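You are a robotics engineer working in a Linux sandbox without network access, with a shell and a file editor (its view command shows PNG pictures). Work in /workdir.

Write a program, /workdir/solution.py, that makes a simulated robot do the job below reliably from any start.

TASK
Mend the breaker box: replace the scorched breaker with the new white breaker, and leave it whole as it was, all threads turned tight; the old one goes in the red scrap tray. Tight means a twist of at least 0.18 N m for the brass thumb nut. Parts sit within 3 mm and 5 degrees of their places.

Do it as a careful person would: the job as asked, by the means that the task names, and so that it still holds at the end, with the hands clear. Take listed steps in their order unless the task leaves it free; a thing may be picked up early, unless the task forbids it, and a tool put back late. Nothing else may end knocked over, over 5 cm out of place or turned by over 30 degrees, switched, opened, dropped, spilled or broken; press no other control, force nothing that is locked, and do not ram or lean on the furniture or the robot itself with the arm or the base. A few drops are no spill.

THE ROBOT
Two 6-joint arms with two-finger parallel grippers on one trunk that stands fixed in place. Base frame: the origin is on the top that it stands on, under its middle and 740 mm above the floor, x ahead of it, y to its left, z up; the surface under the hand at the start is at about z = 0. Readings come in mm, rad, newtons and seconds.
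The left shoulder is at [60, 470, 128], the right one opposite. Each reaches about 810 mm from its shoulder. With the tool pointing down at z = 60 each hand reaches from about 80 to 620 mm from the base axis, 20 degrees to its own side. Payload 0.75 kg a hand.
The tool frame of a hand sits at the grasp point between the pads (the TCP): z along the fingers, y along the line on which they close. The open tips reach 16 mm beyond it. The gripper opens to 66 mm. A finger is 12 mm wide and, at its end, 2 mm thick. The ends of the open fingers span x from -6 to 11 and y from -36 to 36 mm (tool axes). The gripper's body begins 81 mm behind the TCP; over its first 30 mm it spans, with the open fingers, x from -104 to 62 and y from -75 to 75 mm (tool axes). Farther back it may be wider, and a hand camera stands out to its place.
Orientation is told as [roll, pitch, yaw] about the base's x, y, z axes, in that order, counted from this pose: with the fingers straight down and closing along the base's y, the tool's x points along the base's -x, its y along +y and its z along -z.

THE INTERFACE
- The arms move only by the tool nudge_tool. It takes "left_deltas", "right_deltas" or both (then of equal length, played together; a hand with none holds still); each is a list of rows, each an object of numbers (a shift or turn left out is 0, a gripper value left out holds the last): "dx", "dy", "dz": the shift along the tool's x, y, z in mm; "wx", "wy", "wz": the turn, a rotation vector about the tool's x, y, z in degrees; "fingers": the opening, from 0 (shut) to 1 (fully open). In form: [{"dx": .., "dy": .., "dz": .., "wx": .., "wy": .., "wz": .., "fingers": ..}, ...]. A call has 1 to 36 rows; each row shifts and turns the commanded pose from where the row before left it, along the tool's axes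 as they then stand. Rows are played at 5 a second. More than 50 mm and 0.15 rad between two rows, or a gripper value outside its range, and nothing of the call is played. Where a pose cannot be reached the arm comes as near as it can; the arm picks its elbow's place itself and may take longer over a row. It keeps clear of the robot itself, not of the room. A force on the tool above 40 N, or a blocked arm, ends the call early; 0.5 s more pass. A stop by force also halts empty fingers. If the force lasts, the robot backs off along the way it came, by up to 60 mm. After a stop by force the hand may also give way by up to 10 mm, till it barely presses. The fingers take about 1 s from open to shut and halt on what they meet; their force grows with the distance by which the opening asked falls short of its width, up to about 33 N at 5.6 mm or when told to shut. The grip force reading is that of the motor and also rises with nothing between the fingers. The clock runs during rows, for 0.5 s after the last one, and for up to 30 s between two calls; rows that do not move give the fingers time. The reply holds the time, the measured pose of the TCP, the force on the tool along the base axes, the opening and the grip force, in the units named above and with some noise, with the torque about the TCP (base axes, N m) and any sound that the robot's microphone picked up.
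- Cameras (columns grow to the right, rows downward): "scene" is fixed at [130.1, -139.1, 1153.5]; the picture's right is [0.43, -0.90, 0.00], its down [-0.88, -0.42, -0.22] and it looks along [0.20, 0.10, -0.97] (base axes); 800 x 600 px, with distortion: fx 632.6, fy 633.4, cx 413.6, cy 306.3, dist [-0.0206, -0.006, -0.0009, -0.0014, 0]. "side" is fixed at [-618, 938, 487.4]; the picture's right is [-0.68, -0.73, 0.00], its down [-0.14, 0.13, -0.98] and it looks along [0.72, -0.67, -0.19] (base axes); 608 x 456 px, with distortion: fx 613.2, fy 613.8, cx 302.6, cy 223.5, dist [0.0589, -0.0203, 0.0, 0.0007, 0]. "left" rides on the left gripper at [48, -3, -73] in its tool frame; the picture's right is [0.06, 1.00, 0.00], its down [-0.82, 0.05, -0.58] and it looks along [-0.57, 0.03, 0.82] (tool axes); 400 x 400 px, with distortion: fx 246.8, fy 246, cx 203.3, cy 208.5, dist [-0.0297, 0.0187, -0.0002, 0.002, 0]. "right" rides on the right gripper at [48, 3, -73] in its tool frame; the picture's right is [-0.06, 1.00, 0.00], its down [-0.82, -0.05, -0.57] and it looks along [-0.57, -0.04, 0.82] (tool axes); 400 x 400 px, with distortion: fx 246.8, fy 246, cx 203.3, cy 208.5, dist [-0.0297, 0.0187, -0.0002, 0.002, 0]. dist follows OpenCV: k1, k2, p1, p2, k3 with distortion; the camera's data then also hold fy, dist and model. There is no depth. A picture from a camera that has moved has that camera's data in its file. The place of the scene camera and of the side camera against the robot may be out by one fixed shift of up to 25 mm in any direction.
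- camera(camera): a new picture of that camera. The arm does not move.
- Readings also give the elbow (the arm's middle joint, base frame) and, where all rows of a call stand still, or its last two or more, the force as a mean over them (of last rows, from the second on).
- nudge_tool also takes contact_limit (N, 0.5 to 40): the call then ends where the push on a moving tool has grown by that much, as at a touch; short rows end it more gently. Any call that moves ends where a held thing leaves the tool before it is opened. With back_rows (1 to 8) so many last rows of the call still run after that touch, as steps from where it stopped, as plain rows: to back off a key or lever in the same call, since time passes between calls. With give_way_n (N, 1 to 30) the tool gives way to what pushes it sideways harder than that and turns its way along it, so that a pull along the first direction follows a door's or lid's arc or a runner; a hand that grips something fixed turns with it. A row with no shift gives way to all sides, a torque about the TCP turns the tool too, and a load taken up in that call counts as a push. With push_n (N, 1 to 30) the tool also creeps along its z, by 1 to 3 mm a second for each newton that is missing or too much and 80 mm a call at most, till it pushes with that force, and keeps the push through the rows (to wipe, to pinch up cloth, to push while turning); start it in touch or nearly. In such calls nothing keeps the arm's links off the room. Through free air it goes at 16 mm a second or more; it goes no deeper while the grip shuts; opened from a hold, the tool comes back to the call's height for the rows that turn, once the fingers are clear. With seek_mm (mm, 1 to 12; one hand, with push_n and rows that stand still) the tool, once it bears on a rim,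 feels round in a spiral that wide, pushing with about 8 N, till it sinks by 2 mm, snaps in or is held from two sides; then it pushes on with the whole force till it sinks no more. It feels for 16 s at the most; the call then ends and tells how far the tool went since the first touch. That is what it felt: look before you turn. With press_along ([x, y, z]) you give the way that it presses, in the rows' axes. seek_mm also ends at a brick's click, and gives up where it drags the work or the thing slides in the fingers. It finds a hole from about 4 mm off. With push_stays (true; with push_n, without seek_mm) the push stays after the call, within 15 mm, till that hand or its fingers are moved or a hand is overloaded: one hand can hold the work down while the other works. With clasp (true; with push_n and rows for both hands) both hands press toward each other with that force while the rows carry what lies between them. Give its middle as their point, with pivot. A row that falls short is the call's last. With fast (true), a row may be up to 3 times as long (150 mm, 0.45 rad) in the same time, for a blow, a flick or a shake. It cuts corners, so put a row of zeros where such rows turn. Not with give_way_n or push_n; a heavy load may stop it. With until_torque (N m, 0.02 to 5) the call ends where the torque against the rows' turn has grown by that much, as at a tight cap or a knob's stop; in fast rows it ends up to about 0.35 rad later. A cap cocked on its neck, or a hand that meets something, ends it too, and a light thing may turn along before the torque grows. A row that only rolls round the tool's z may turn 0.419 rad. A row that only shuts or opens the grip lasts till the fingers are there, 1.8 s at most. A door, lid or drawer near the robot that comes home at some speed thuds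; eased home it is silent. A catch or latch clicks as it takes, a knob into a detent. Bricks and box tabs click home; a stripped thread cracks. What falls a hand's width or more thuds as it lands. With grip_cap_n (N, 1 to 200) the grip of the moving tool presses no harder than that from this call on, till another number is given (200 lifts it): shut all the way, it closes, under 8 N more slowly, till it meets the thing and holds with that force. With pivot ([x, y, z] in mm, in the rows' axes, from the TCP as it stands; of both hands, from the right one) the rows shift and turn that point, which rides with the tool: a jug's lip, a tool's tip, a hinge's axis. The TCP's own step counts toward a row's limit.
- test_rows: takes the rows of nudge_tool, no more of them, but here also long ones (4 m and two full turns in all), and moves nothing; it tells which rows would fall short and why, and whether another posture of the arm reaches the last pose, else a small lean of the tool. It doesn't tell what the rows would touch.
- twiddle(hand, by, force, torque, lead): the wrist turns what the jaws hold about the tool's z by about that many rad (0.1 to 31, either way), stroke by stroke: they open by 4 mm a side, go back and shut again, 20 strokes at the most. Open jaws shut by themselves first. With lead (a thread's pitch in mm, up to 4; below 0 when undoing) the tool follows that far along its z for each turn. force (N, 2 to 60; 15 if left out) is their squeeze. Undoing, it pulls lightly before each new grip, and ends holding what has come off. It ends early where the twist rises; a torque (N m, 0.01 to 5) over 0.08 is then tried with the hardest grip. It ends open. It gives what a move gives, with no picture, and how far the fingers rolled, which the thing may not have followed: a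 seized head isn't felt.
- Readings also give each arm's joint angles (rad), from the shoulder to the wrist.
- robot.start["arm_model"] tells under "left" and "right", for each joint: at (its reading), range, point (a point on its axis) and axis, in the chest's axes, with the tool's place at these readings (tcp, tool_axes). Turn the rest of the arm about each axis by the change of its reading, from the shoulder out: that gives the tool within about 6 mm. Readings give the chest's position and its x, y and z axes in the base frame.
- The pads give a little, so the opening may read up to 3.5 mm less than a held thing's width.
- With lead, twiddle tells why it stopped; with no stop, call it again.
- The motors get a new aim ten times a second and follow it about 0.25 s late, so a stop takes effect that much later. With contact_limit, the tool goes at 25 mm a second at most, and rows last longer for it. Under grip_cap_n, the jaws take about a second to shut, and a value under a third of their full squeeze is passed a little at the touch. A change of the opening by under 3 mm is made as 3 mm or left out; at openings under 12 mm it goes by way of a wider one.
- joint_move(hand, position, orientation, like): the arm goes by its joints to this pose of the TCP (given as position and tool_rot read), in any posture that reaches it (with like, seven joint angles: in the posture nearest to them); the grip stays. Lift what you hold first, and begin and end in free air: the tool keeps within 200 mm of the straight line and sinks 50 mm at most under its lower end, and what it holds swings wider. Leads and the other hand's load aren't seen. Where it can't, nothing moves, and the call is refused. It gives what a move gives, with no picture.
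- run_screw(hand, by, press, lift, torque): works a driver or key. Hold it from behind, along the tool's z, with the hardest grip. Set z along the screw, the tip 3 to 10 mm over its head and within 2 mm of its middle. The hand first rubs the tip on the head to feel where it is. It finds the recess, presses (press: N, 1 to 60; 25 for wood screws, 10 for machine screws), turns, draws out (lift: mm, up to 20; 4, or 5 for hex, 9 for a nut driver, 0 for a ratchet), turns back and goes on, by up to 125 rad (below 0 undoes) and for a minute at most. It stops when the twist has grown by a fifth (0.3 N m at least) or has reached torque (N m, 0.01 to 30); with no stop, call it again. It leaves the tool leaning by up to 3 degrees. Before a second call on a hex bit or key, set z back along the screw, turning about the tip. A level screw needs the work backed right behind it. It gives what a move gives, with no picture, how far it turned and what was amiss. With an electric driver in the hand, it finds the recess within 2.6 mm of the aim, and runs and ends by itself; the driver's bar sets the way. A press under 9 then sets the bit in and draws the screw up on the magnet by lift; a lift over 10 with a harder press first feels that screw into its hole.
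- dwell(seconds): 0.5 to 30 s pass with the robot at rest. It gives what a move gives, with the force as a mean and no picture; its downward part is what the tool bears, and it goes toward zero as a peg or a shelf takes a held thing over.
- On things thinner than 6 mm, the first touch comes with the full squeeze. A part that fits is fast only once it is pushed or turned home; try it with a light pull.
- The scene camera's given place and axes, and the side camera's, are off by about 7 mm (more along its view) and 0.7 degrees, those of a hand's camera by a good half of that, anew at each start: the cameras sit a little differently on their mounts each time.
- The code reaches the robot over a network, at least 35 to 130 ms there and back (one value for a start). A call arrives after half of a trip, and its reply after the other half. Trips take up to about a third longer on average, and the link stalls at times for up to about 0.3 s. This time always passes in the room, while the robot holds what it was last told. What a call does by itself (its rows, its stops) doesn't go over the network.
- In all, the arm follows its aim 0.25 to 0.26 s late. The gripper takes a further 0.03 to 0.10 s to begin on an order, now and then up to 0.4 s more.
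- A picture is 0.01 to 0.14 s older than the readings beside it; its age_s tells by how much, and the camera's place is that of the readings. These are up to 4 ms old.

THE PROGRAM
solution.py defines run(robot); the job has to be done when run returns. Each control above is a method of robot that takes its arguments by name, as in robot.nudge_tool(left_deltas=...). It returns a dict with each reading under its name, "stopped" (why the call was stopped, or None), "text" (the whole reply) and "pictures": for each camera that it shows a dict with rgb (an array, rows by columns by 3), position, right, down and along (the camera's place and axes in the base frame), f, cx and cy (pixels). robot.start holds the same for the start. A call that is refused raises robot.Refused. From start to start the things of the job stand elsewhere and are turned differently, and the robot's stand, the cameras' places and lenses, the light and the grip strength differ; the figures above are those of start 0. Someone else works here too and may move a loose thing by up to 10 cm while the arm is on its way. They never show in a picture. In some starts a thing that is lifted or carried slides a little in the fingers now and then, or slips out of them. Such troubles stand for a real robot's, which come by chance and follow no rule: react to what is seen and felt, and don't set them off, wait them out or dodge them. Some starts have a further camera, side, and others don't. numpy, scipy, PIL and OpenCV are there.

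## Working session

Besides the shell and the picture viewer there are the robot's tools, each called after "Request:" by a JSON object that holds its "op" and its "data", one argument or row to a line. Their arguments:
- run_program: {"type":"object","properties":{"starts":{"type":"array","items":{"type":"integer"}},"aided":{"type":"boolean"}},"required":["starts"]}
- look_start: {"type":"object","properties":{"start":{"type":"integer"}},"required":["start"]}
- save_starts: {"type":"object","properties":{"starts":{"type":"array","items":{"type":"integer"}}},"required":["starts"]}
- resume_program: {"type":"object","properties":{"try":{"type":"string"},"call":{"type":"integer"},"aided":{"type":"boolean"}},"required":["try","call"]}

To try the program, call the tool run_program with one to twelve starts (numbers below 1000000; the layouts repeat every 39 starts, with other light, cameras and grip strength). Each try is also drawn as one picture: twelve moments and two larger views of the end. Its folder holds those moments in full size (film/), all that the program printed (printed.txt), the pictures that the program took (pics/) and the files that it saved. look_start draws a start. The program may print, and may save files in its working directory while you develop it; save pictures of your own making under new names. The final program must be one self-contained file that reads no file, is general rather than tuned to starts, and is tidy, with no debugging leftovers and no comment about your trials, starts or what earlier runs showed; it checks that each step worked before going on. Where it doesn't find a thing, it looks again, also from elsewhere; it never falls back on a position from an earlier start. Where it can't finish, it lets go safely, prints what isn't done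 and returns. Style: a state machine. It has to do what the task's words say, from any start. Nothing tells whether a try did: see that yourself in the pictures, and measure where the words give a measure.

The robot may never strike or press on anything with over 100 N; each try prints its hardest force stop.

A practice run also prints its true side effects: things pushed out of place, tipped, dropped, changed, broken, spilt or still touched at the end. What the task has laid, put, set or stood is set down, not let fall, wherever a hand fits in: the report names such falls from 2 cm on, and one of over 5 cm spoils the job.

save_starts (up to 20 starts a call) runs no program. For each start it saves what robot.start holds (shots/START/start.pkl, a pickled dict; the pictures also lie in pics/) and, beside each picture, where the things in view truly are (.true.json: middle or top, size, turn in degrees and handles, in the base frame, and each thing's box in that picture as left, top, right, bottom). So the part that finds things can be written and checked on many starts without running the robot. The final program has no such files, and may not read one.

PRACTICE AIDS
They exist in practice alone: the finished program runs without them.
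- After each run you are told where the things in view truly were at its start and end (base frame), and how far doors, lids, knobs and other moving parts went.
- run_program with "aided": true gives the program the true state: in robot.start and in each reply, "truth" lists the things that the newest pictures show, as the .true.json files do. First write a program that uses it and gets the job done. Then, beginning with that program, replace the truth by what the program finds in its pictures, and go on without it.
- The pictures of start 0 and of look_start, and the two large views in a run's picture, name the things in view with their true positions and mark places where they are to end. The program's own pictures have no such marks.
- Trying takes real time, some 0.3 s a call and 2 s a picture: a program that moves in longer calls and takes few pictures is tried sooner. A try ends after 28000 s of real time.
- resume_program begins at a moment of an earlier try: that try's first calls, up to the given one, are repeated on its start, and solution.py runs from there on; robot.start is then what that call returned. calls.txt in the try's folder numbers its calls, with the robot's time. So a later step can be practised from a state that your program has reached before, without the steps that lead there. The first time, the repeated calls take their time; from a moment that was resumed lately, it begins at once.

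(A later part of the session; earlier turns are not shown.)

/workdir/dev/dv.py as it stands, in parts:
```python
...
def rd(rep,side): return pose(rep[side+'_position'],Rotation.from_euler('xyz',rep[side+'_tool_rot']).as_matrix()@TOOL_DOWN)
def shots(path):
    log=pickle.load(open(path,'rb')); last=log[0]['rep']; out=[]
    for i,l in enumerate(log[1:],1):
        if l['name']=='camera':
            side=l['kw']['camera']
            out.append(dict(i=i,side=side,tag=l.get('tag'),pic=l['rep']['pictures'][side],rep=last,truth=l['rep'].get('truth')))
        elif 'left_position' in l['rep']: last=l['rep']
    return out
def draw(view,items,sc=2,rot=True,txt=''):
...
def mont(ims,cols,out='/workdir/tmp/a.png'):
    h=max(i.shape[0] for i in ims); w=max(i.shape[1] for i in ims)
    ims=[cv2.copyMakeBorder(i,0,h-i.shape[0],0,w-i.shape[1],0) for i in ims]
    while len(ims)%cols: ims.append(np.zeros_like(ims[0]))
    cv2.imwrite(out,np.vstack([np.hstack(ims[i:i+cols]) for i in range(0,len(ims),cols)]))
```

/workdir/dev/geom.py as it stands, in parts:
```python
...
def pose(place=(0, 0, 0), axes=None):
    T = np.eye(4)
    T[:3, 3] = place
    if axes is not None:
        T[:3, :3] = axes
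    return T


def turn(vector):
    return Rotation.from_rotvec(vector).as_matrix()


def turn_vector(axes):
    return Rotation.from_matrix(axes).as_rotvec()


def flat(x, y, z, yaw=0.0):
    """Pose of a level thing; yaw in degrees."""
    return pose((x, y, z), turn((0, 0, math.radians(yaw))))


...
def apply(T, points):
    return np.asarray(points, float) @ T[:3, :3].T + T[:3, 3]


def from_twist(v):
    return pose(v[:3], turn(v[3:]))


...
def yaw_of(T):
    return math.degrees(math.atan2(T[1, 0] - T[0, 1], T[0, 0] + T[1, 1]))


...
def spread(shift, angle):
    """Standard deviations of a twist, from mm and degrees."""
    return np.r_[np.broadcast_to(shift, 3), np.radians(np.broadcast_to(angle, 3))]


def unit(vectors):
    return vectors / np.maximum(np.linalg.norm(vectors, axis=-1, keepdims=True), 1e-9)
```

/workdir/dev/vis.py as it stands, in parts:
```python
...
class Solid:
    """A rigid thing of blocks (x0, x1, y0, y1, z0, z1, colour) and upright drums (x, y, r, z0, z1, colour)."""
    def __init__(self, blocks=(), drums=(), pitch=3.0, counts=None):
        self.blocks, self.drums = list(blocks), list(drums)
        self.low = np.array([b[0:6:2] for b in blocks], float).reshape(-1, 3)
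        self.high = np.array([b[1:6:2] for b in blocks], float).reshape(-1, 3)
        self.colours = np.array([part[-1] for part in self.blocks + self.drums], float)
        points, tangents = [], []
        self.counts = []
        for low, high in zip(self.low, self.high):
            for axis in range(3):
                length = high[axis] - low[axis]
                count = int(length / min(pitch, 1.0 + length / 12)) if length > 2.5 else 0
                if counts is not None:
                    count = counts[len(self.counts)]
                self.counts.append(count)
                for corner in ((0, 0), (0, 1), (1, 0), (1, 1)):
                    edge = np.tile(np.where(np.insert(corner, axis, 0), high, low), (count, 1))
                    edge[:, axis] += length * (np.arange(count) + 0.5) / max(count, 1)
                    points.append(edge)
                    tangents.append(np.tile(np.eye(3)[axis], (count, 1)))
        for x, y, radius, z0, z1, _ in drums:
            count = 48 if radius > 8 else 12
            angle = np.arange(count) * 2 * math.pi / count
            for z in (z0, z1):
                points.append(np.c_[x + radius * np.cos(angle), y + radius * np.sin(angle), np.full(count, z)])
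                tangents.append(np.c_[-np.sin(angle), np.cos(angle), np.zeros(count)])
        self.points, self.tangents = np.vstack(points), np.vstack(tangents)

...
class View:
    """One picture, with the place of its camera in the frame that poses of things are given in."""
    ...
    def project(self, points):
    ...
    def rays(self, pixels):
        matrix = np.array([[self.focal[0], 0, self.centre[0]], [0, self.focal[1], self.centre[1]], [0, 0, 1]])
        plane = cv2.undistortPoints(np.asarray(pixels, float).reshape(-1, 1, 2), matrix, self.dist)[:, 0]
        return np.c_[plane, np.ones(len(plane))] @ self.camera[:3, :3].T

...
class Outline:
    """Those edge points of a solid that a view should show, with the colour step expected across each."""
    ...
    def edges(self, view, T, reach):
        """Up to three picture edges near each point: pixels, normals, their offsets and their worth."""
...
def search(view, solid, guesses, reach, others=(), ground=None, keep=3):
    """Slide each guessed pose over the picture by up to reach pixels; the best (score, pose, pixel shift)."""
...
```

View /workdir/tmp/a.png

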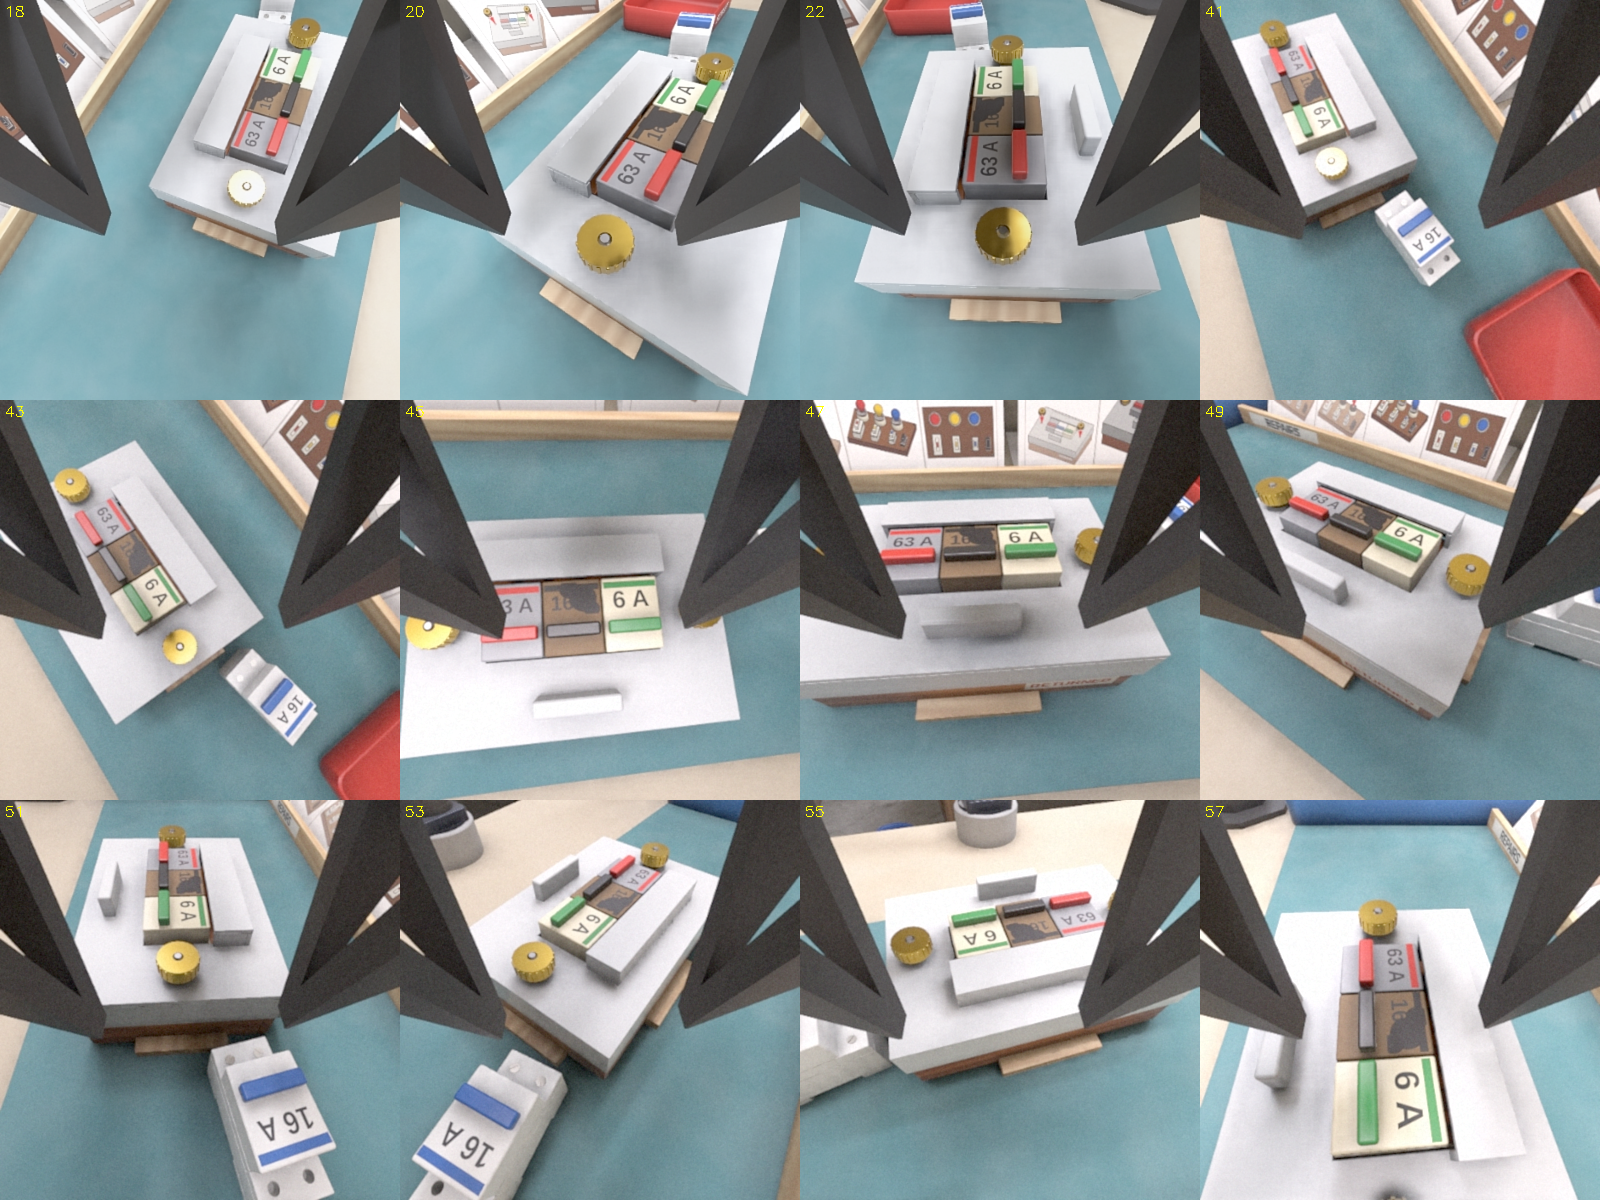

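```bash
cd /workdir; cat > dev/pm.py <<'EOF'
# parametric models (dev)
GREY,WHITE,CREAM,SLATE,BROWN=(190,190,190),(215,215,215),(215,210,175),(130,130,135),(95,70,45)
RED,GREEN,BLUE,BLACK,BRASS,STEEL,MAT=(200,55,55),(55,125,60),(45,80,160),(50,50,50),(190,155,45),(165,165,165),(65,115,115)
WOOD,PALE,ORANGE=(95,55,30),(170,135,95),(190,85,35)
P=dict(wx0=-23.5,wx1=23.5,wy=54.5,hx0=24.,hx1=48.,hy=56.,hz=88.,fx0=-48.,fx1=-42.,fy=22.,nz=68.,nx=22.5,sz=48.,tx0=-12.,tx1=-5.,ty=15.,tz=73.,sx0=16.,sx1=21.,sy=15.5,nr=12.5,nz0=3.,nz1=16.,ny=81.,sr=2.5,stz=90.,cz=73.,cz0=43.,bw=17.5,by=36.,
       kx=82.,ky=112.,kw=35.,kz=20.,casex=70.,casey=100.,hr=2.5,hx=31.,hyy=9.,scx=-31.,scy=9.,scr=3.2,bl=40.,bz0=0.)
def cover(p):
    z=p['cz'];t=z-3
    return [(-72,p['wx0'],-102,102,t,z,GREY),(p['wx1'],72,-102,102,t,z,GREY),(p['wx0'],p['wx1'],p['wy'],102,t,z,GREY),(p['wx0'],p['wx1'],-102,-p['wy'],t,z,GREY),
      (-72,-70.5,-102,102,p['cz0'],t,GREY),(70.5,72,-102,102,p['cz0'],t,GREY),(-70.5,70.5,100.5,102,p['cz0'],t,GREY),(-70.5,70.5,-102,-100.5,p['cz0'],t,GREY),
      (p['hx0'],p['hx1'],-p['hy'],p['hy'],z,p['hz'],GREY),(p['fx0'],p['fx1'],-p['fy'],p['fy'],z,91,GREY)],[]
def breaker(p,body,mark,holes=False):
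    w=p['bw']
    B=[(-p['bl'],p['bl'],-w,w,p['bz0'],p['sz'],body),(-p['nx'],p['nx'],-w,w,p['sz'],p['nz'],body),(p['tx0'],p['tx1'],-p['ty'],p['ty'],p['nz'],p['tz'],mark)]
    if mark!=BLACK: B.append((p['sx0'],p['sx1'],-p['sy'],p['sy'],p['nz'],p['nz']+.1,mark))
    return B,[(p['hx'],s*p['hyy'],p['hr'],p['sz'],p['sz']+.1,BLACK) for s in(-1,1)] if holes else []
def nut(p): return [],[(0,0,p['nr'],p['nz0'],p['nz1'],BRASS)]
def cleats(p):
    k=p['kw']
    return [(70,p['kx'],-k,k,12,p['kz'],PALE),(-p['kx'],-70,-k,k,12,p['kz'],PALE),(-k,k,100,p['ky'],12,p['kz'],PALE),(-k,k,-p['ky'],-100,12,p['kz'],PALE)],[]
def mv(m,x,y,z): return [(b[0]+x,b[1]+x,b[2]+y,b[3]+y,b[4]+z,b[5]+z,b[6]) for b in m[0]],[(d[0]+x,d[1]+y,d[2],d[3]+z,d[4]+z,d[5]) for d in m[1]]
def add(*ms): return sum((m[0] for m in ms),[]),sum((m[1] for m in ms),[])
def closed(p):
    return add(cover(p),mv(breaker(p,SLATE,RED),0,p['by'],20),mv(breaker(p,BROWN,BLACK),0,0,20),mv(breaker(p,CREAM,GREEN),0,-p['by'],20),mv(nut(p),0,p['ny'],73),mv(nut(p),0,-p['ny'],73),cleats(p),
      ([(-p['casex'],p['casex'],-p['casey'],p['casey'],12,45,WOOD)],[(0,s*p['ny'],p['sr'],85,p['stz'],STEEL) for s in(-1,1)]))
def newb(p): return breaker(p,WHITE,BLUE,True)
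EOF
cat > dev/ba.py <<'EOF'
exec(open('/workdir/dev/dv.py').read()); exec(open('/workdir/dev/pm.py').read())
if os.path.exists('/workdir/dev/params.pkl'): P.update(pickle.load(open('/workdir/dev/params.pkl','rb')))
def fmask(view,Tct,w):
    for s in(-1,1):
        Q=np.array([(10.5,-1,17.5),(-2,-1,17.5),(-27,6,-50),(-27,60,-50),(20,60,-50),(20,28,-32)],float); Q[:,1]=s*(Q[:,1]+w/2)
        cv2.fillConvexPoly(view.free,cv2.convexHull(np.round(view.project(apply(Tct,Q))).astype(np.int32)),0)
def align(view,solid,T,reach=45,ground=None,others=()):
    C=view.camera; G=[C@pose(axes=turn((0,0,math.radians(a))))@inv(C)@T for a in(-4,0,4)]
    best=None
    for sc,Tg,c,d in search(view,solid,G,reach,others,ground,keep=2):
        a,b=unit(view.rays([c,c+d])); Tg=pose(C[:3,3])@pose(axes=turn(np.cross(a,b)))@pose(-C[:3,3])@Tg
        f=fit(view,solid,Tg,spread(10,4),others,ground,reaches=(10,8,5,3,2,2))
        if best is None or f.share>best.share: best=f
    return best
def adjust(obs,names,iters=3,reach=2.5):
    """obs: list of dict(view, model(fn), T, others)"""
    for it in range(iters):
        n=len(names); H=np.eye(n)*1.0; b=np.zeros(n); cache={}
        for o in obs:
            fn=o['model']
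            if fn not in cache:
                S=Solid(*fn(P)); cache[fn]=(S,np.stack([(Solid(*fn({**P,k:P[k]+.01}),counts=S.counts).points-S.points)/.01 for k in names]))
            S,dP=cache[fn]; v=o['view']; oth=o.get('others',())
            f=fit(v,S,o['T'],spread(10,5),oth,reaches=(3,2)); o['T']=T=f.pose; o['share']=f.share
            if f.share<.35: continue
            ol=Outline(v,S,T,oth); px,nr,off,w=ol.edges(v,T,reach); sig=reach*.35
            ww=w/(1+(off/sig)**2)**2; r=np.arange(len(w)); c=ww.argmax(1); e=off[r,c]; ww=ww[r,c]/.25
            m=lambda Q:((v.project(Q)-px)*nr).sum(1)
            Jp=np.stack([m(apply(T@from_twist(d),ol.points))/d.sum() for d in np.diag(spread(.01,.005))],1)
            Jm=np.stack([m(apply(T,ol.points+.01*d[ol.index]))/.01 for d in dP],1)
            A=Jp.T@(Jp*ww[:,None])+np.diag(spread(10,5)**-2); B=Jp.T@(Jm*ww[:,None])
            H+=Jm.T@(Jm*ww[:,None])-B.T@np.linalg.solve(A,B); b+=Jm.T@(ww*e)-B.T@np.linalg.solve(A,Jp.T@(ww*e))
        d=np.linalg.solve(H,b)
        for k,x in zip(names,d): P[k]+=1.4*x
    sd=np.sqrt(np.diag(np.linalg.inv(H)))
    print(' '.join('%s=%.2f%s'%(k,P[k],'' if s<.15 else '(%.1f)'%s) for k,s in zip(names,sd)),'| share',np.round(np.median([o['share'] for o in obs]),2))
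EOF
cat > tmp/t.py <<'EOF'
exec(open('dev/ba.py').read())
obs=[]; S=Solid(*closed(P)); t0=time.time()
for st in(1,2,5):
    for s in shots(f'runs/004_start{st}/log.pkl'):
        if s['tag']!='box': continue
        v=View(s['pic']); fmask(v,rd(s['rep'],s['side']),66); f=align(v,S,flat(318,-45,0)); obs.append(dict(view=v,model=closed,T=f.pose,share=f.share))
print(time.time()-t0,np.array([o['share'] for o in obs]))
names='wx0 wx1 wy hx0 hx1 hy hz fx0 fx1 fy nz nx tx0 tx1 ty sx0 sx1 sy nr nz0 nz1 ny sr cz cz0 bw kx ky kw kz casex casey'.split()
for r in(6,6,4,2.5,2.5): adjust(obs,names,3,r)
pickle.dump(P,open('dev/params.pkl','wb')); S=Solid(*closed(P))
mont([draw(o['view'],[(S,o['T'])],2,txt='%.2f'%o['share']) for o in (obs[14],obs[18],obs[21],obs[23])],2)
EOF
time python3 tmp/t.py
```

```text
28.478437185287476 [0.62 0.52 0.56 0.6  0.66 0.6  0.57 0.56 0.63 0.57 0.61 0.52 0.64 0.58 0.52 0.63 0.65 0.58 0.51 0.51 0.61 0.59 0.56 0.62 0.62 0.53 0.51 0.63 0.61 0.54 0.54 0.54 0.62 0.58 0.56 0.63]
wx0=-24.04 wx1=24.11 wy=55.50 hx0=24.43 hx1=50.44 hy=59.20 hz=88.51 fx0=-45.43 fx1=-44.52 fy=23.50 nz=66.53 nx=22.38 tx0=-11.84 tx1=-4.21 ty=15.07 sx0=16.09 sx1=19.67 sy=16.30 nr=12.58 nz0=1.28 nz1=16.12 ny=81.07 sr=1.81 cz=73.43 cz0=43.01 bw=17.77 kx=82.17 ky=112.80 kw=35.72 kz=17.70 casex=69.66 casey=99.69 | share 0.75
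wx0=-24.05 wx1=24.12 wy=55.54 hx0=24.43 hx1=50.47 hy=59.18 hz=88.56 fx0=-45.53 fx1=-45.54 fy=24.70 nz=66.56 nx=22.35 tx0=-11.84 tx1=-4.20 ty=15.06 sx0=16.11 sx1=19.88 sy=16.29 nr=12.61 nz0=0.64 nz1=16.16 ny=81.12 sr=1.82 cz=73.54 cz0=43.11 bw=17.80 kx=82.17 ky=112.78 kw=35.68 kz=17.89 casex=69.61 casey=99.68 | share 0.8
wx0=-24.04 wx1=24.07 wy=55.56 hx0=24.42 hx1=50.44 hy=59.19 hz=88.59 fx0=-45.51 fx1=-45.52 fy=24.60 nz=66.61 nx=22.32 tx0=-11.84 tx1=-4.18 ty=15.04 sx0=16.11 sx1=19.87 sy=16.24 nr=12.56 nz0=0.48 nz1=16.25 ny=81.13 sr=1.80 cz=73.53 cz0=43.21 bw=17.73 kx=82.25 ky=112.84 kw=35.59 kz=18.13 casex=69.64 casey=99.72 | share 0.8
wx0=-24.04 wx1=23.99 wy=55.55 hx0=24.41 hx1=50.40 hy=59.18 hz=88.61 fx0=-45.48 fx1=-45.48 fy=24.41 nz=66.68 nx=22.27 tx0=-11.86 tx1=-4.16 ty=15.02 sx0=16.10 sx1=19.85 sy=16.19 nr=12.52 nz0=0.41 nz1=16.31 ny=81.10 sr=1.77 cz=73.50 cz0=43.31 bw=17.64 kx=82.33 ky=112.92 kw=35.57 kz=18.32 casex=69.67 casey=99.76 | share 0.81
wx0=-24.04 wx1=23.95 wy=55.54 hx0=24.42 hx1=50.41 hy=59.17 hz=88.60 fx0=-45.48 fx1=-45.48 fy=24.36 nz=66.65 nx=22.28 tx0=-11.86 tx1=-4.16 ty=15.01 sx0=16.11 sx1=19.86 sy=16.20 nr=12.52 nz0=0.38 nz1=16.30 ny=81.09 sr=1.77 cz=73.50 cz0=43.30 bw=17.52 kx=82.33 ky=112.93 kw=35.56 kz=18.35 casex=69.68 casey=99.76 | share 0.82
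real	1m42.079s
user	2m18.817s
sys	0m1.800s
```

View /workdir/tmp/a.png

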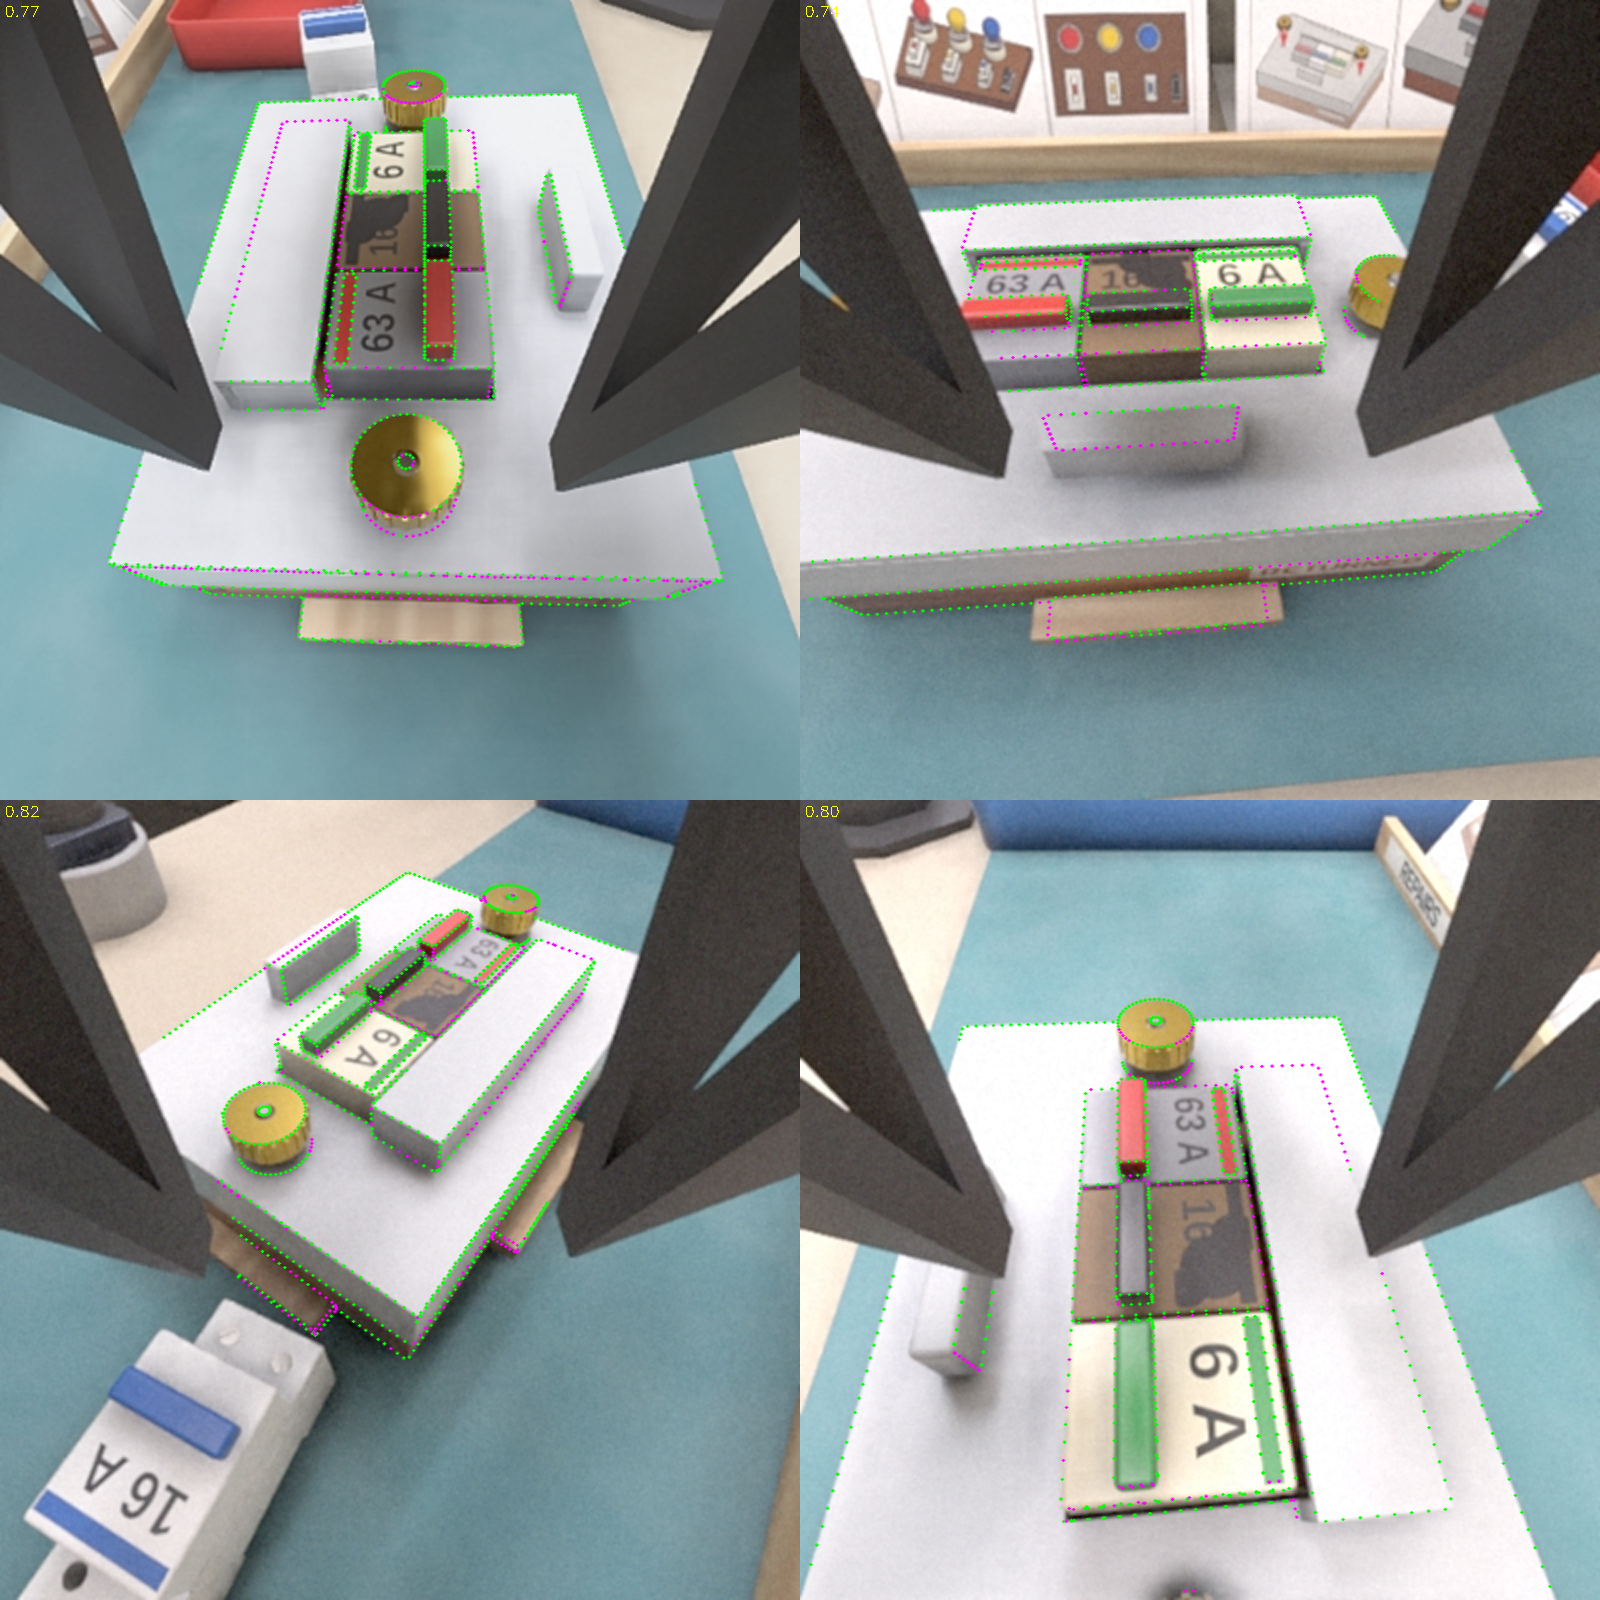

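```bash
cd /workdir; python3 - <<'EOF'
s=open('dev/pm.py').read()
s=s.replace("return [(70,p['kx'],-k,k,12,p['kz'],PALE),(-p['kx'],-70,-k,k,12,p['kz'],PALE)","j=p['kw2']\n    return [(70,p['kx'],-j,j,12,p['kz'],PALE),(-p['kx'],-70,-j,j,12,p['kz'],PALE)").replace("kw=35.,","kw=35.,kw2=40.,nr0=8.,")
s=s.replace("def nut(p): return [],[(0,0,p['nr'],p['nz0'],p['nz1'],BRASS)]","def nut(p): return [],[(0,0,p['nr'],p['nz0'],p['nz1'],BRASS),(0,0,p['nr0'],0,p['nz0'],BRASS)]")
open('dev/pm.py','w').write(s)
EOF
cat > tmp/t.py <<'EOF'
exec(open('dev/ba.py').read())
P.update(fx0=-53.5,fx1=-45.5,fy=23.,nz0=4.,cz=73.,hz=88.,nz=66.,nz1=16.,kz=18.,cz0=43.,sr=2.5,bw=17.5)
g,X,MM=pickle.load(open('tmp/fing.pkl','rb'))
obs=[]; S=Solid(*closed(P)); NB=Solid(*newb(P)); nb={1:flat(458,-241,12,-109+90),2:flat(360,-208,12,-170+90),5:flat(460,-156,12,-52+90)}
for st in(1,2,5):
    for s in shots(f'runs/004_start{st}/log.pkl'):
        if s['tag']!='box': continue
        v=View(s['pic']); fmask(v,rd(s['rep'],s['side']),66); f=align(v,S,flat(318,-45,0)); obs.append(dict(view=v,model=closed,T=f.pose,share=f.share,s=s,st=st))
        T=f.pose@inv(flat(318,-45,0))@nb[st]; g=fit(v,NB,T,spread(2,2),[(S,f.pose)])
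        if g.count>80: obs.append(dict(view=v,model=newb,T=g.pose,share=g.share,others=[(S,f.pose)]))
names='wx0 wx1 wy hx0 hx1 hy hz fx0 fx1 fy nz nx tx0 tx1 ty sx0 sx1 sy nr nr0 nz0 nz1 ny sr cz0 kx ky kw kw2 kz casex casey sz hx hyy hr bl tz stz'.split()
for r in(4,2.5,2): adjust(obs,names,3,r)
pickle.dump(P,open('dev/params.pkl','wb')); S=Solid(*closed(P)); NB=Solid(*newb(P))
N=[o for o in obs if o['model']==newb]; print(len(N))
mont([draw(o['view'],[(NB,o['T'])]+o['others'],2,txt='%.2f'%o['share']) for o in N[len(N)//2-1:][:2]],2)
def hand(o):
    s=o['s']; x=X[(o['st'],s['side'])]; R,p=MM[s['side']]; M=pose(p+x[:3]+(0.2,0,-.8),turn(x[3:])@R)
    return flat(318,-45,0)@inv(o['T'])@o['view'].camera@inv(M), rd(s['rep'],s['side'])
for o in obs:
    if 's' in o:
        H,Rd=hand(o); print(o['st'],o['s']['side'][0],Rd[:3,3].round(),round(yaw_of(Rd@pose(axes=TOOL_DOWN))),'true-read',H[:3,3]-Rd[:3,3],np.degrees(turn_vector(H[:3,:3]@Rd[:3,:3].T)))
for st in (2,):
    T=[o for o in obs if o.get('st')==st][-1]; H,Rd=hand(T); E=inv(T['view'].camera)@T['T']; C0=T['view'].camera
    for s in shots(f'runs/004_start{st}/log.pkl'):
        if s['tag']!='step': continue
        v=View(s['pic']); fmask(v,rd(s['rep'],s['side']),66); f=fit(v,S,T['T'],spread(5,3)); H,Rd=hand(dict(s=s,st=st,T=f.pose,view=v))
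        print('step',Rd[:3,3].round(),'true-read',H[:3,3]-Rd[:3,3],np.degrees(turn_vector(H[:3,:3]@Rd[:3,:3].T)),round(f.share,2))
EOF
time python3 tmp/t.py
```

```text
Traceback (most recent call last):
  File "/workdir/tmp/t.py", line 12, in <module>
    for r in(4,2.5,2): adjust(obs,names,3,r)
                       ~~~~~~^^^^^^^^^^^^^^^
  File "<string>", line 22, in adjust
ValueError: operands could not be broadcast together with shapes (5128,3) (4984,3) 

real	0m28.203s
user	0m26.443s
sys	0m1.812s
```

View /workdir/tmp/a.png

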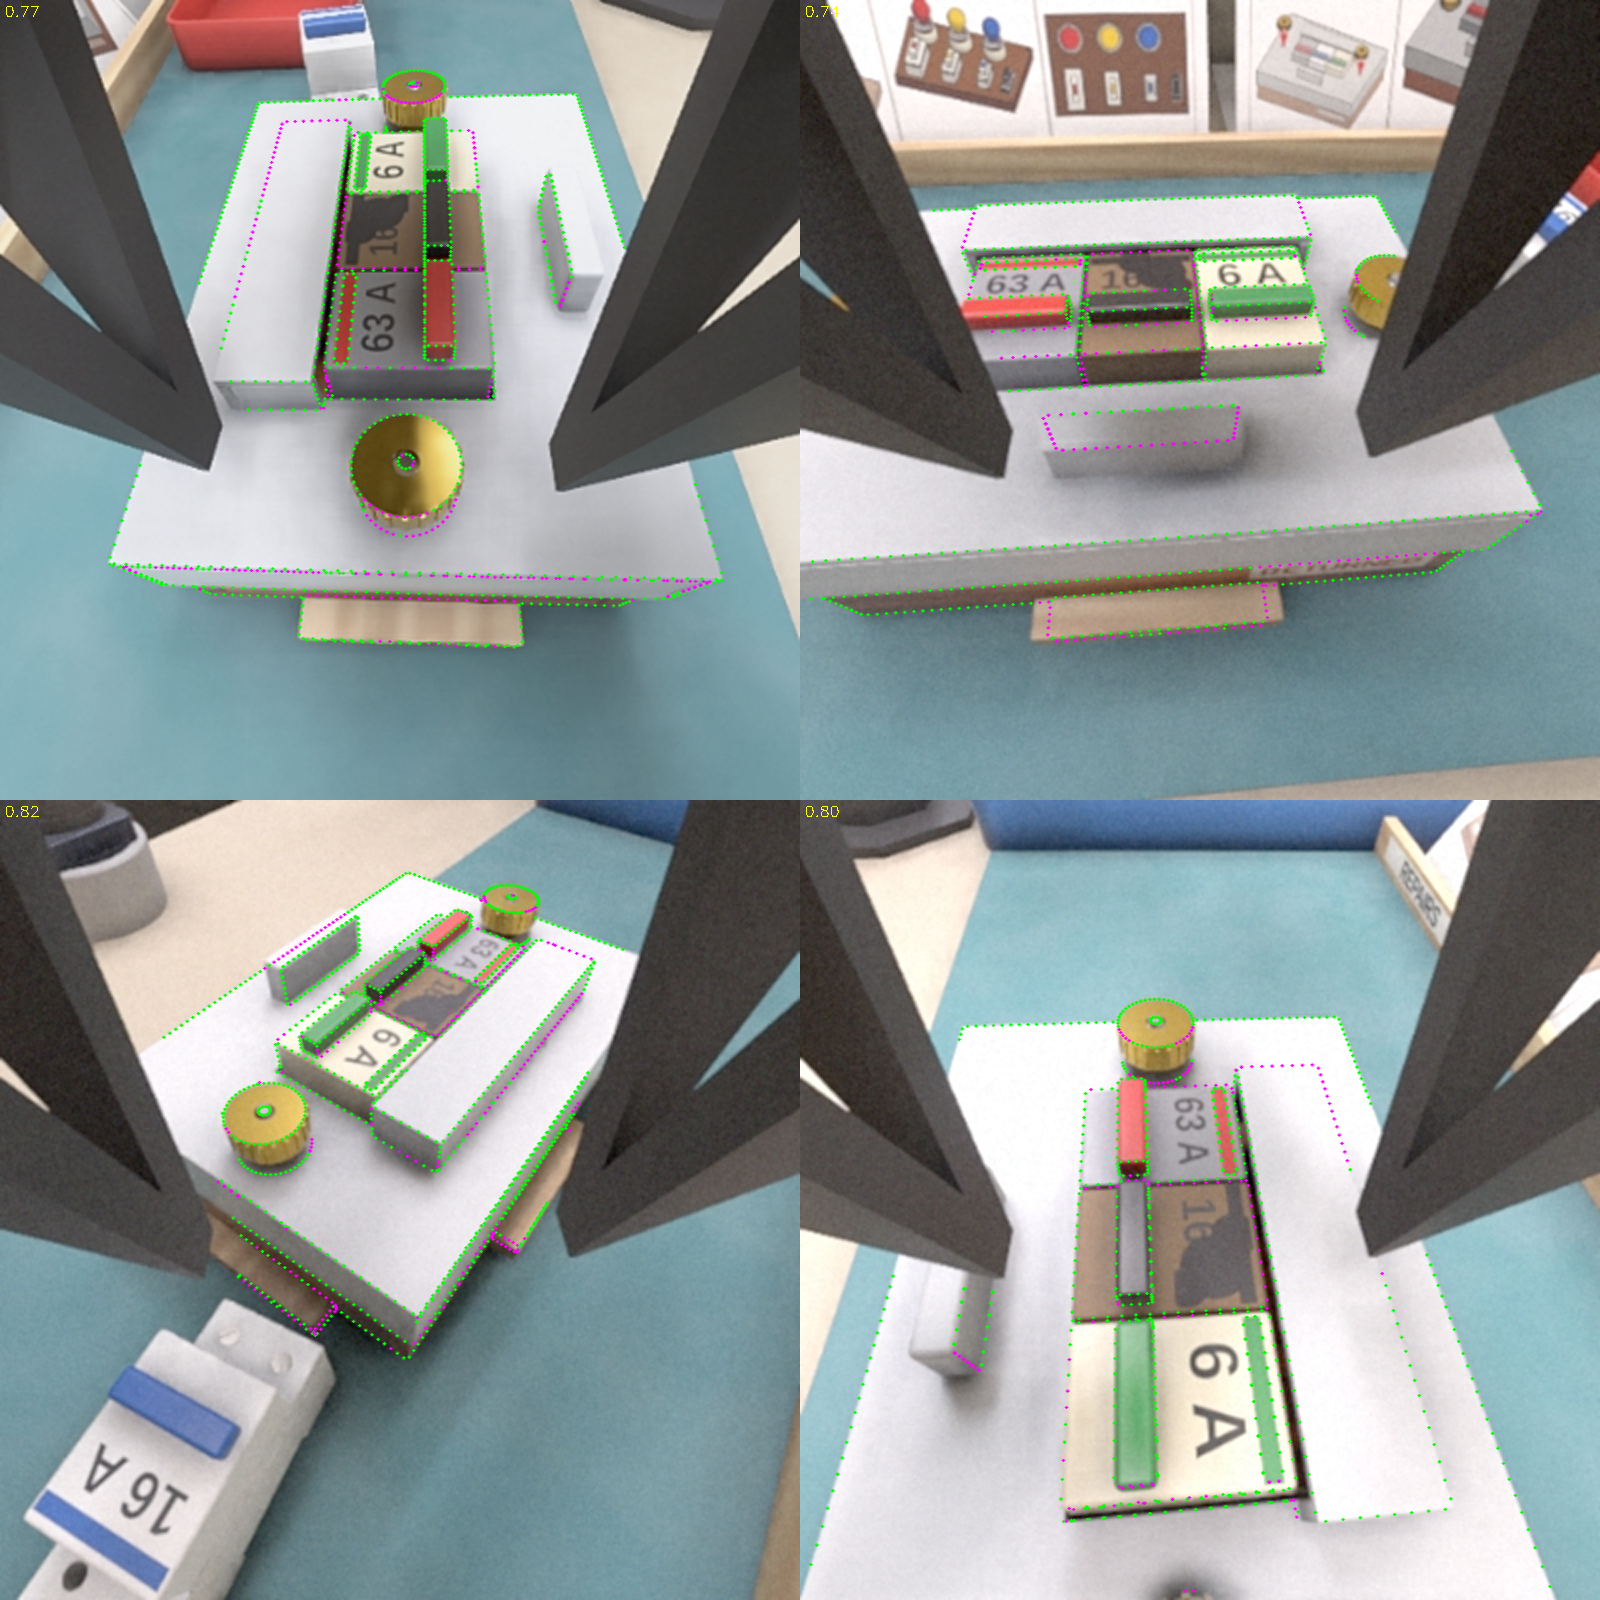

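```bash
cd /workdir; sed -i 's/count = 48 if radius > 8 else 12/count = 48 if radius > 5.5 else 12/' dev/vis.py; time python3 tmp/t.py
```

```text
wx0=-24.01 wx1=24.07 wy=55.53 hx0=24.44 hx1=50.45 hy=59.17 hz=88.12 fx0=-54.41 fx1=-45.39 fy=24.21 nz=66.08 nx=22.33 tx0=-11.80 tx1=-4.17 ty=15.02 sx0=16.14 sx1=19.91 sy=16.22 nr=12.53 nr0=7.62 nz0=3.31 nz1=15.81 ny=81.08 sr=1.81 cz0=42.81 kx=82.36 ky=112.89 kw=35.48 kw2=39.80 kz=18.21 casex=69.73 casey=99.75 sz=43.85 hx=31.27 hyy=8.93 hr=2.64 bl=40.11 tz=72.56 stz=89.94 | share 0.81
wx0=-24.01 wx1=24.02 wy=55.52 hx0=24.43 hx1=50.42 hy=59.16 hz=88.16 fx0=-54.34 fx1=-45.38 fy=24.21 nz=66.15 nx=22.30 tx0=-11.82 tx1=-4.15 ty=15.00 sx0=16.13 sx1=19.89 sy=16.18 nr=12.50 nr0=7.50(0.2) nz0=3.28 nz1=15.86 ny=81.07 sr=1.79 cz0=42.88 kx=82.45 ky=112.97 kw=35.49 kw2=39.65 kz=18.23 casex=69.77 casey=99.80 sz=43.74 hx=31.26 hyy=8.96 hr=2.63 bl=40.11 tz=72.55 stz=89.99 | share 0.82
wx0=-24.01 wx1=23.95 wy=55.51 hx0=24.43 hx1=50.40 hy=59.15 hz=88.16 fx0=-54.32 fx1=-45.35 fy=24.17 nz=66.18 nx=22.27 tx0=-11.83 tx1=-4.14 ty=14.99 sx0=16.12 sx1=19.88 sy=16.16 nr=12.49 nr0=7.40(0.2) nz0=3.38 nz1=15.88 ny=81.06 sr=1.79 cz0=42.92 kx=82.50 ky=113.00 kw=35.49 kw2=39.59 kz=18.31 casex=69.78 casey=99.81 sz=43.78 hx=31.24 hyy=8.96 hr=2.63 bl=40.09 tz=72.56 stz=90.01 | share 0.82
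15
1 l [329.  80. 172.] -70 true-read [1.34 0.58 0.69] [ 1.   -0.26  1.64]
1 l [318.  37. 122.] -60 true-read [ 1.48  0.71 -0.25] [0.86 0.01 1.55]
1 l [318.  36. 121.] -90 true-read [ 1.2   0.52 -0.38] [0.98 0.06 1.47]
1 r [ 330. -203.  200.] 70 true-read [ 0.91  2.78 -2.26] [-0.15 -1.08  1.35]
1 r [ 330. -109.  198.] 61 true-read [ 0.79  3.49 -3.28] [ 0.05 -1.03  1.04]
1 r [319. -52. 157.] 1 true-read [ 0.99  2.73 -3.88] [ 0.04 -1.3   0.68]
1 r [250. -53. 129.] 1 true-read [ 1.21  2.26 -2.6 ] [-0.17 -1.4   1.47]
1 r [ 251. -109.  131.] 36 true-read [ 1.27  2.27 -2.35] [ 0.07 -1.36  1.58]
1 r [ 320. -178.  132.] 91 true-read [ 0.28  2.18 -1.53] [-0.38 -1.26  1.57]
1 r [ 382. -148.  138.] 131 true-read [ 0.04  1.73 -1.46] [-0.52 -1.05  1.53]
1 r [403. -89. 139.] 170 true-read [-0.34  1.94 -1.56] [-0.62 -1.18  1.31]
1 r [321. -54. 129.] 91 true-read [ 0.    2.76 -2.11] [-0.16 -1.31  1.43]
2 l [329.  80. 172.] -70 true-read [ 3.84 -1.31  0.08] [ 2.51 -3.   -1.03]
2 l [319.  36. 121.] -60 true-read [ 3.55 -0.64 -0.93] [ 2.34 -3.05 -1.91]
2 l [318.  37. 121.] -90 true-read [ 3.34 -0.96 -0.82] [ 2.47 -3.12 -1.9 ]
2 r [ 329. -201.  200.] 70 true-read [ 3.25  0.03 -0.84] [-1.76 -1.97 -2.05]
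2 r [ 331. -110.  199.] 61 true-read [ 2.19  1.38 -1.26] [-1.79 -2.33 -2.4 ]
2 r [318. -53. 159.] 1 true-read [ 2.19 -0.19 -3.63] [-2.61 -1.59 -2.32]
2 r [250. -54. 130.] 1 true-read [ 3.47 -0.75 -1.67] [-1.02 -1.76 -1.88]
2 r [ 250. -110.  133.] 36 true-read [ 3.66 -0.62 -1.56] [-0.94 -1.61 -1.71]
2 r [ 320. -177.  133.] 91 true-read [ 2.25 -0.71 -1.34] [-1.46 -1.17 -1.7 ]
2 r [ 380. -149.  138.] 131 true-read [ 1.26 -0.37 -1.11] [-1.6  -1.02 -1.85]
2 r [401. -90. 139.] 171 true-read [ 0.43 -0.13 -0.92] [-1.83 -1.4  -2.21]
2 r [319. -54. 130.] 91 true-read [ 1.86  0.08 -1.17] [-1.22 -1.46 -1.95]
5 l [328.  81. 166.] -70 true-read [ 0.98 -2.54  0.47] [ 0.68 -1.73  2.19]
5 l [317.  37. 115.] -60 true-read [ 0.64 -2.46  0.54] [ 0.48 -1.09  1.89]
5 l [317.  37. 116.] -90 true-read [ 0.17 -2.7   0.45] [ 0.51 -1.25  1.87]
5 r [ 327. -204.  201.] 70 true-read [-1.76 -3.2   1.19] [ 0.85  2.59 -2.13]
5 r [ 330. -110.  198.] 61 true-read [ 0.88 -5.54  2.49] [ 0.42  2.69 -1.48]
5 r [318. -54. 157.] 1 true-read [ 2.23 -5.66  5.55] [ 0.37  2.76 -1.1 ]
5 r [250. -56. 129.] 1 true-read [ 0.7  -5.52  1.81] [ 0.02  2.77 -2.37]
5 r [ 250. -110.  132.] 36 true-read [ 0.02 -4.64  1.88] [ 0.31  2.88 -2.61]
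5 r [ 321. -177.  135.] 90 true-read [-1.33 -2.93  1.44] [ 0.77  3.04 -2.54]
5 r [ 380. -150.  138.] 131 true-read [-1.23 -3.45  1.61] [ 0.99  3.11 -2.24]
5 r [401. -88. 138.] 171 true-read [-1.33 -4.95  1.93] [ 0.62  3.1  -2.  ]
5 r [319. -56. 129.] 91 true-read [-0.31 -4.56  2.13] [ 0.32  3.13 -2.19]
step [327. -55. 140.] true-read [ 1.9   0.61 -1.45] [-1.26 -1.43 -2.11] 0.77
step [319. -54. 131.] true-read [ 2.11  0.16 -1.63] [-1.21 -1.5  -1.95] 0.82
step [307. -54. 131.] true-read [ 2.13  0.08 -1.56] [-1.21 -1.52 -1.96] 0.81
step [315. -54. 139.] true-read [ 1.95  0.36 -1.12] [-1.26 -1.36 -2.08] 0.79
step [318. -45. 140.] true-read [ 2.12  0.53 -1.45] [-1.27 -1.39 -2.14] 0.84
step [317. -52. 131.] true-read [ 1.94  0.25 -1.59] [-1.2  -1.46 -2.06] 0.81
step [318. -65. 131.] true-read [ 2.    0.03 -1.57] [-1.25 -1.44 -1.96] 0.8
step [318. -57. 139.] true-read [ 2.01  0.26 -1.37] [-1.19 -1.41 -2.02] 0.81
step [318. -57. 148.] true-read [ 2.11  0.4  -1.36] [-1.24 -1.4  -2.08] 0.81
step [319. -54. 144.] true-read [ 2.05  0.14 -1.27] [-1.24 -1.38 -2.11] 0.8
step [319. -54. 132.] true-read [ 2.07  0.25 -1.43] [-1.25 -1.35 -2.  ] 0.79
step [318. -56. 135.] true-read [ 1.92  0.28 -1.28] [-1.28 -1.45 -2.06] 0.8
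step [317. -53. 130.] true-read [ 1.91  0.22 -1.45] [-1.22 -1.28 -1.89] 0.79
step [319. -57. 139.] true-read [ 2.05  0.24 -1.52] [-1.2  -1.45 -2.08] 0.8
step [318. -56. 139.] true-read [ 2.09  0.4  -1.09] [-1.22 -1.54 -2.05] 0.81
step [318. -53. 130.] true-read [ 1.89  0.24 -1.35] [-1.26 -1.53 -2.02] 0.83
step [316. -55. 137.] true-read [ 2.   0.2 -1.6] [-1.37 -1.42 -2.11] 0.8
step [319. -55. 130.] true-read [ 2.13  0.21 -1.6 ] [-1.2  -1.48 -1.98] 0.79
step [320. -54. 130.] true-read [ 2.14  0.26 -1.01] [-1.04 -1.51 -1.95] 0.82
step [315. -55. 136.] true-read [ 2.28  0.12 -1.43] [-1.22 -1.51 -2.04] 0.78
step [316. -55. 137.] true-read [ 1.89  0.24 -1.33] [-1.22 -1.42 -2.  ] 0.81
step [317. -55. 137.] true-read [ 2.05  0.17 -1.44] [-1.19 -1.47 -2.11] 0.8
step [317. -55. 137.] true-read [ 2.14  0.09 -1.42] [-1.14 -1.42 -1.99] 0.78
step [317. -55. 137.] true-read [ 2.   0.2 -1.5] [-1.17 -1.5  -1.95] 0.8
real	1m25.012s
user	1m53.068s
sys	0m2.565s
```

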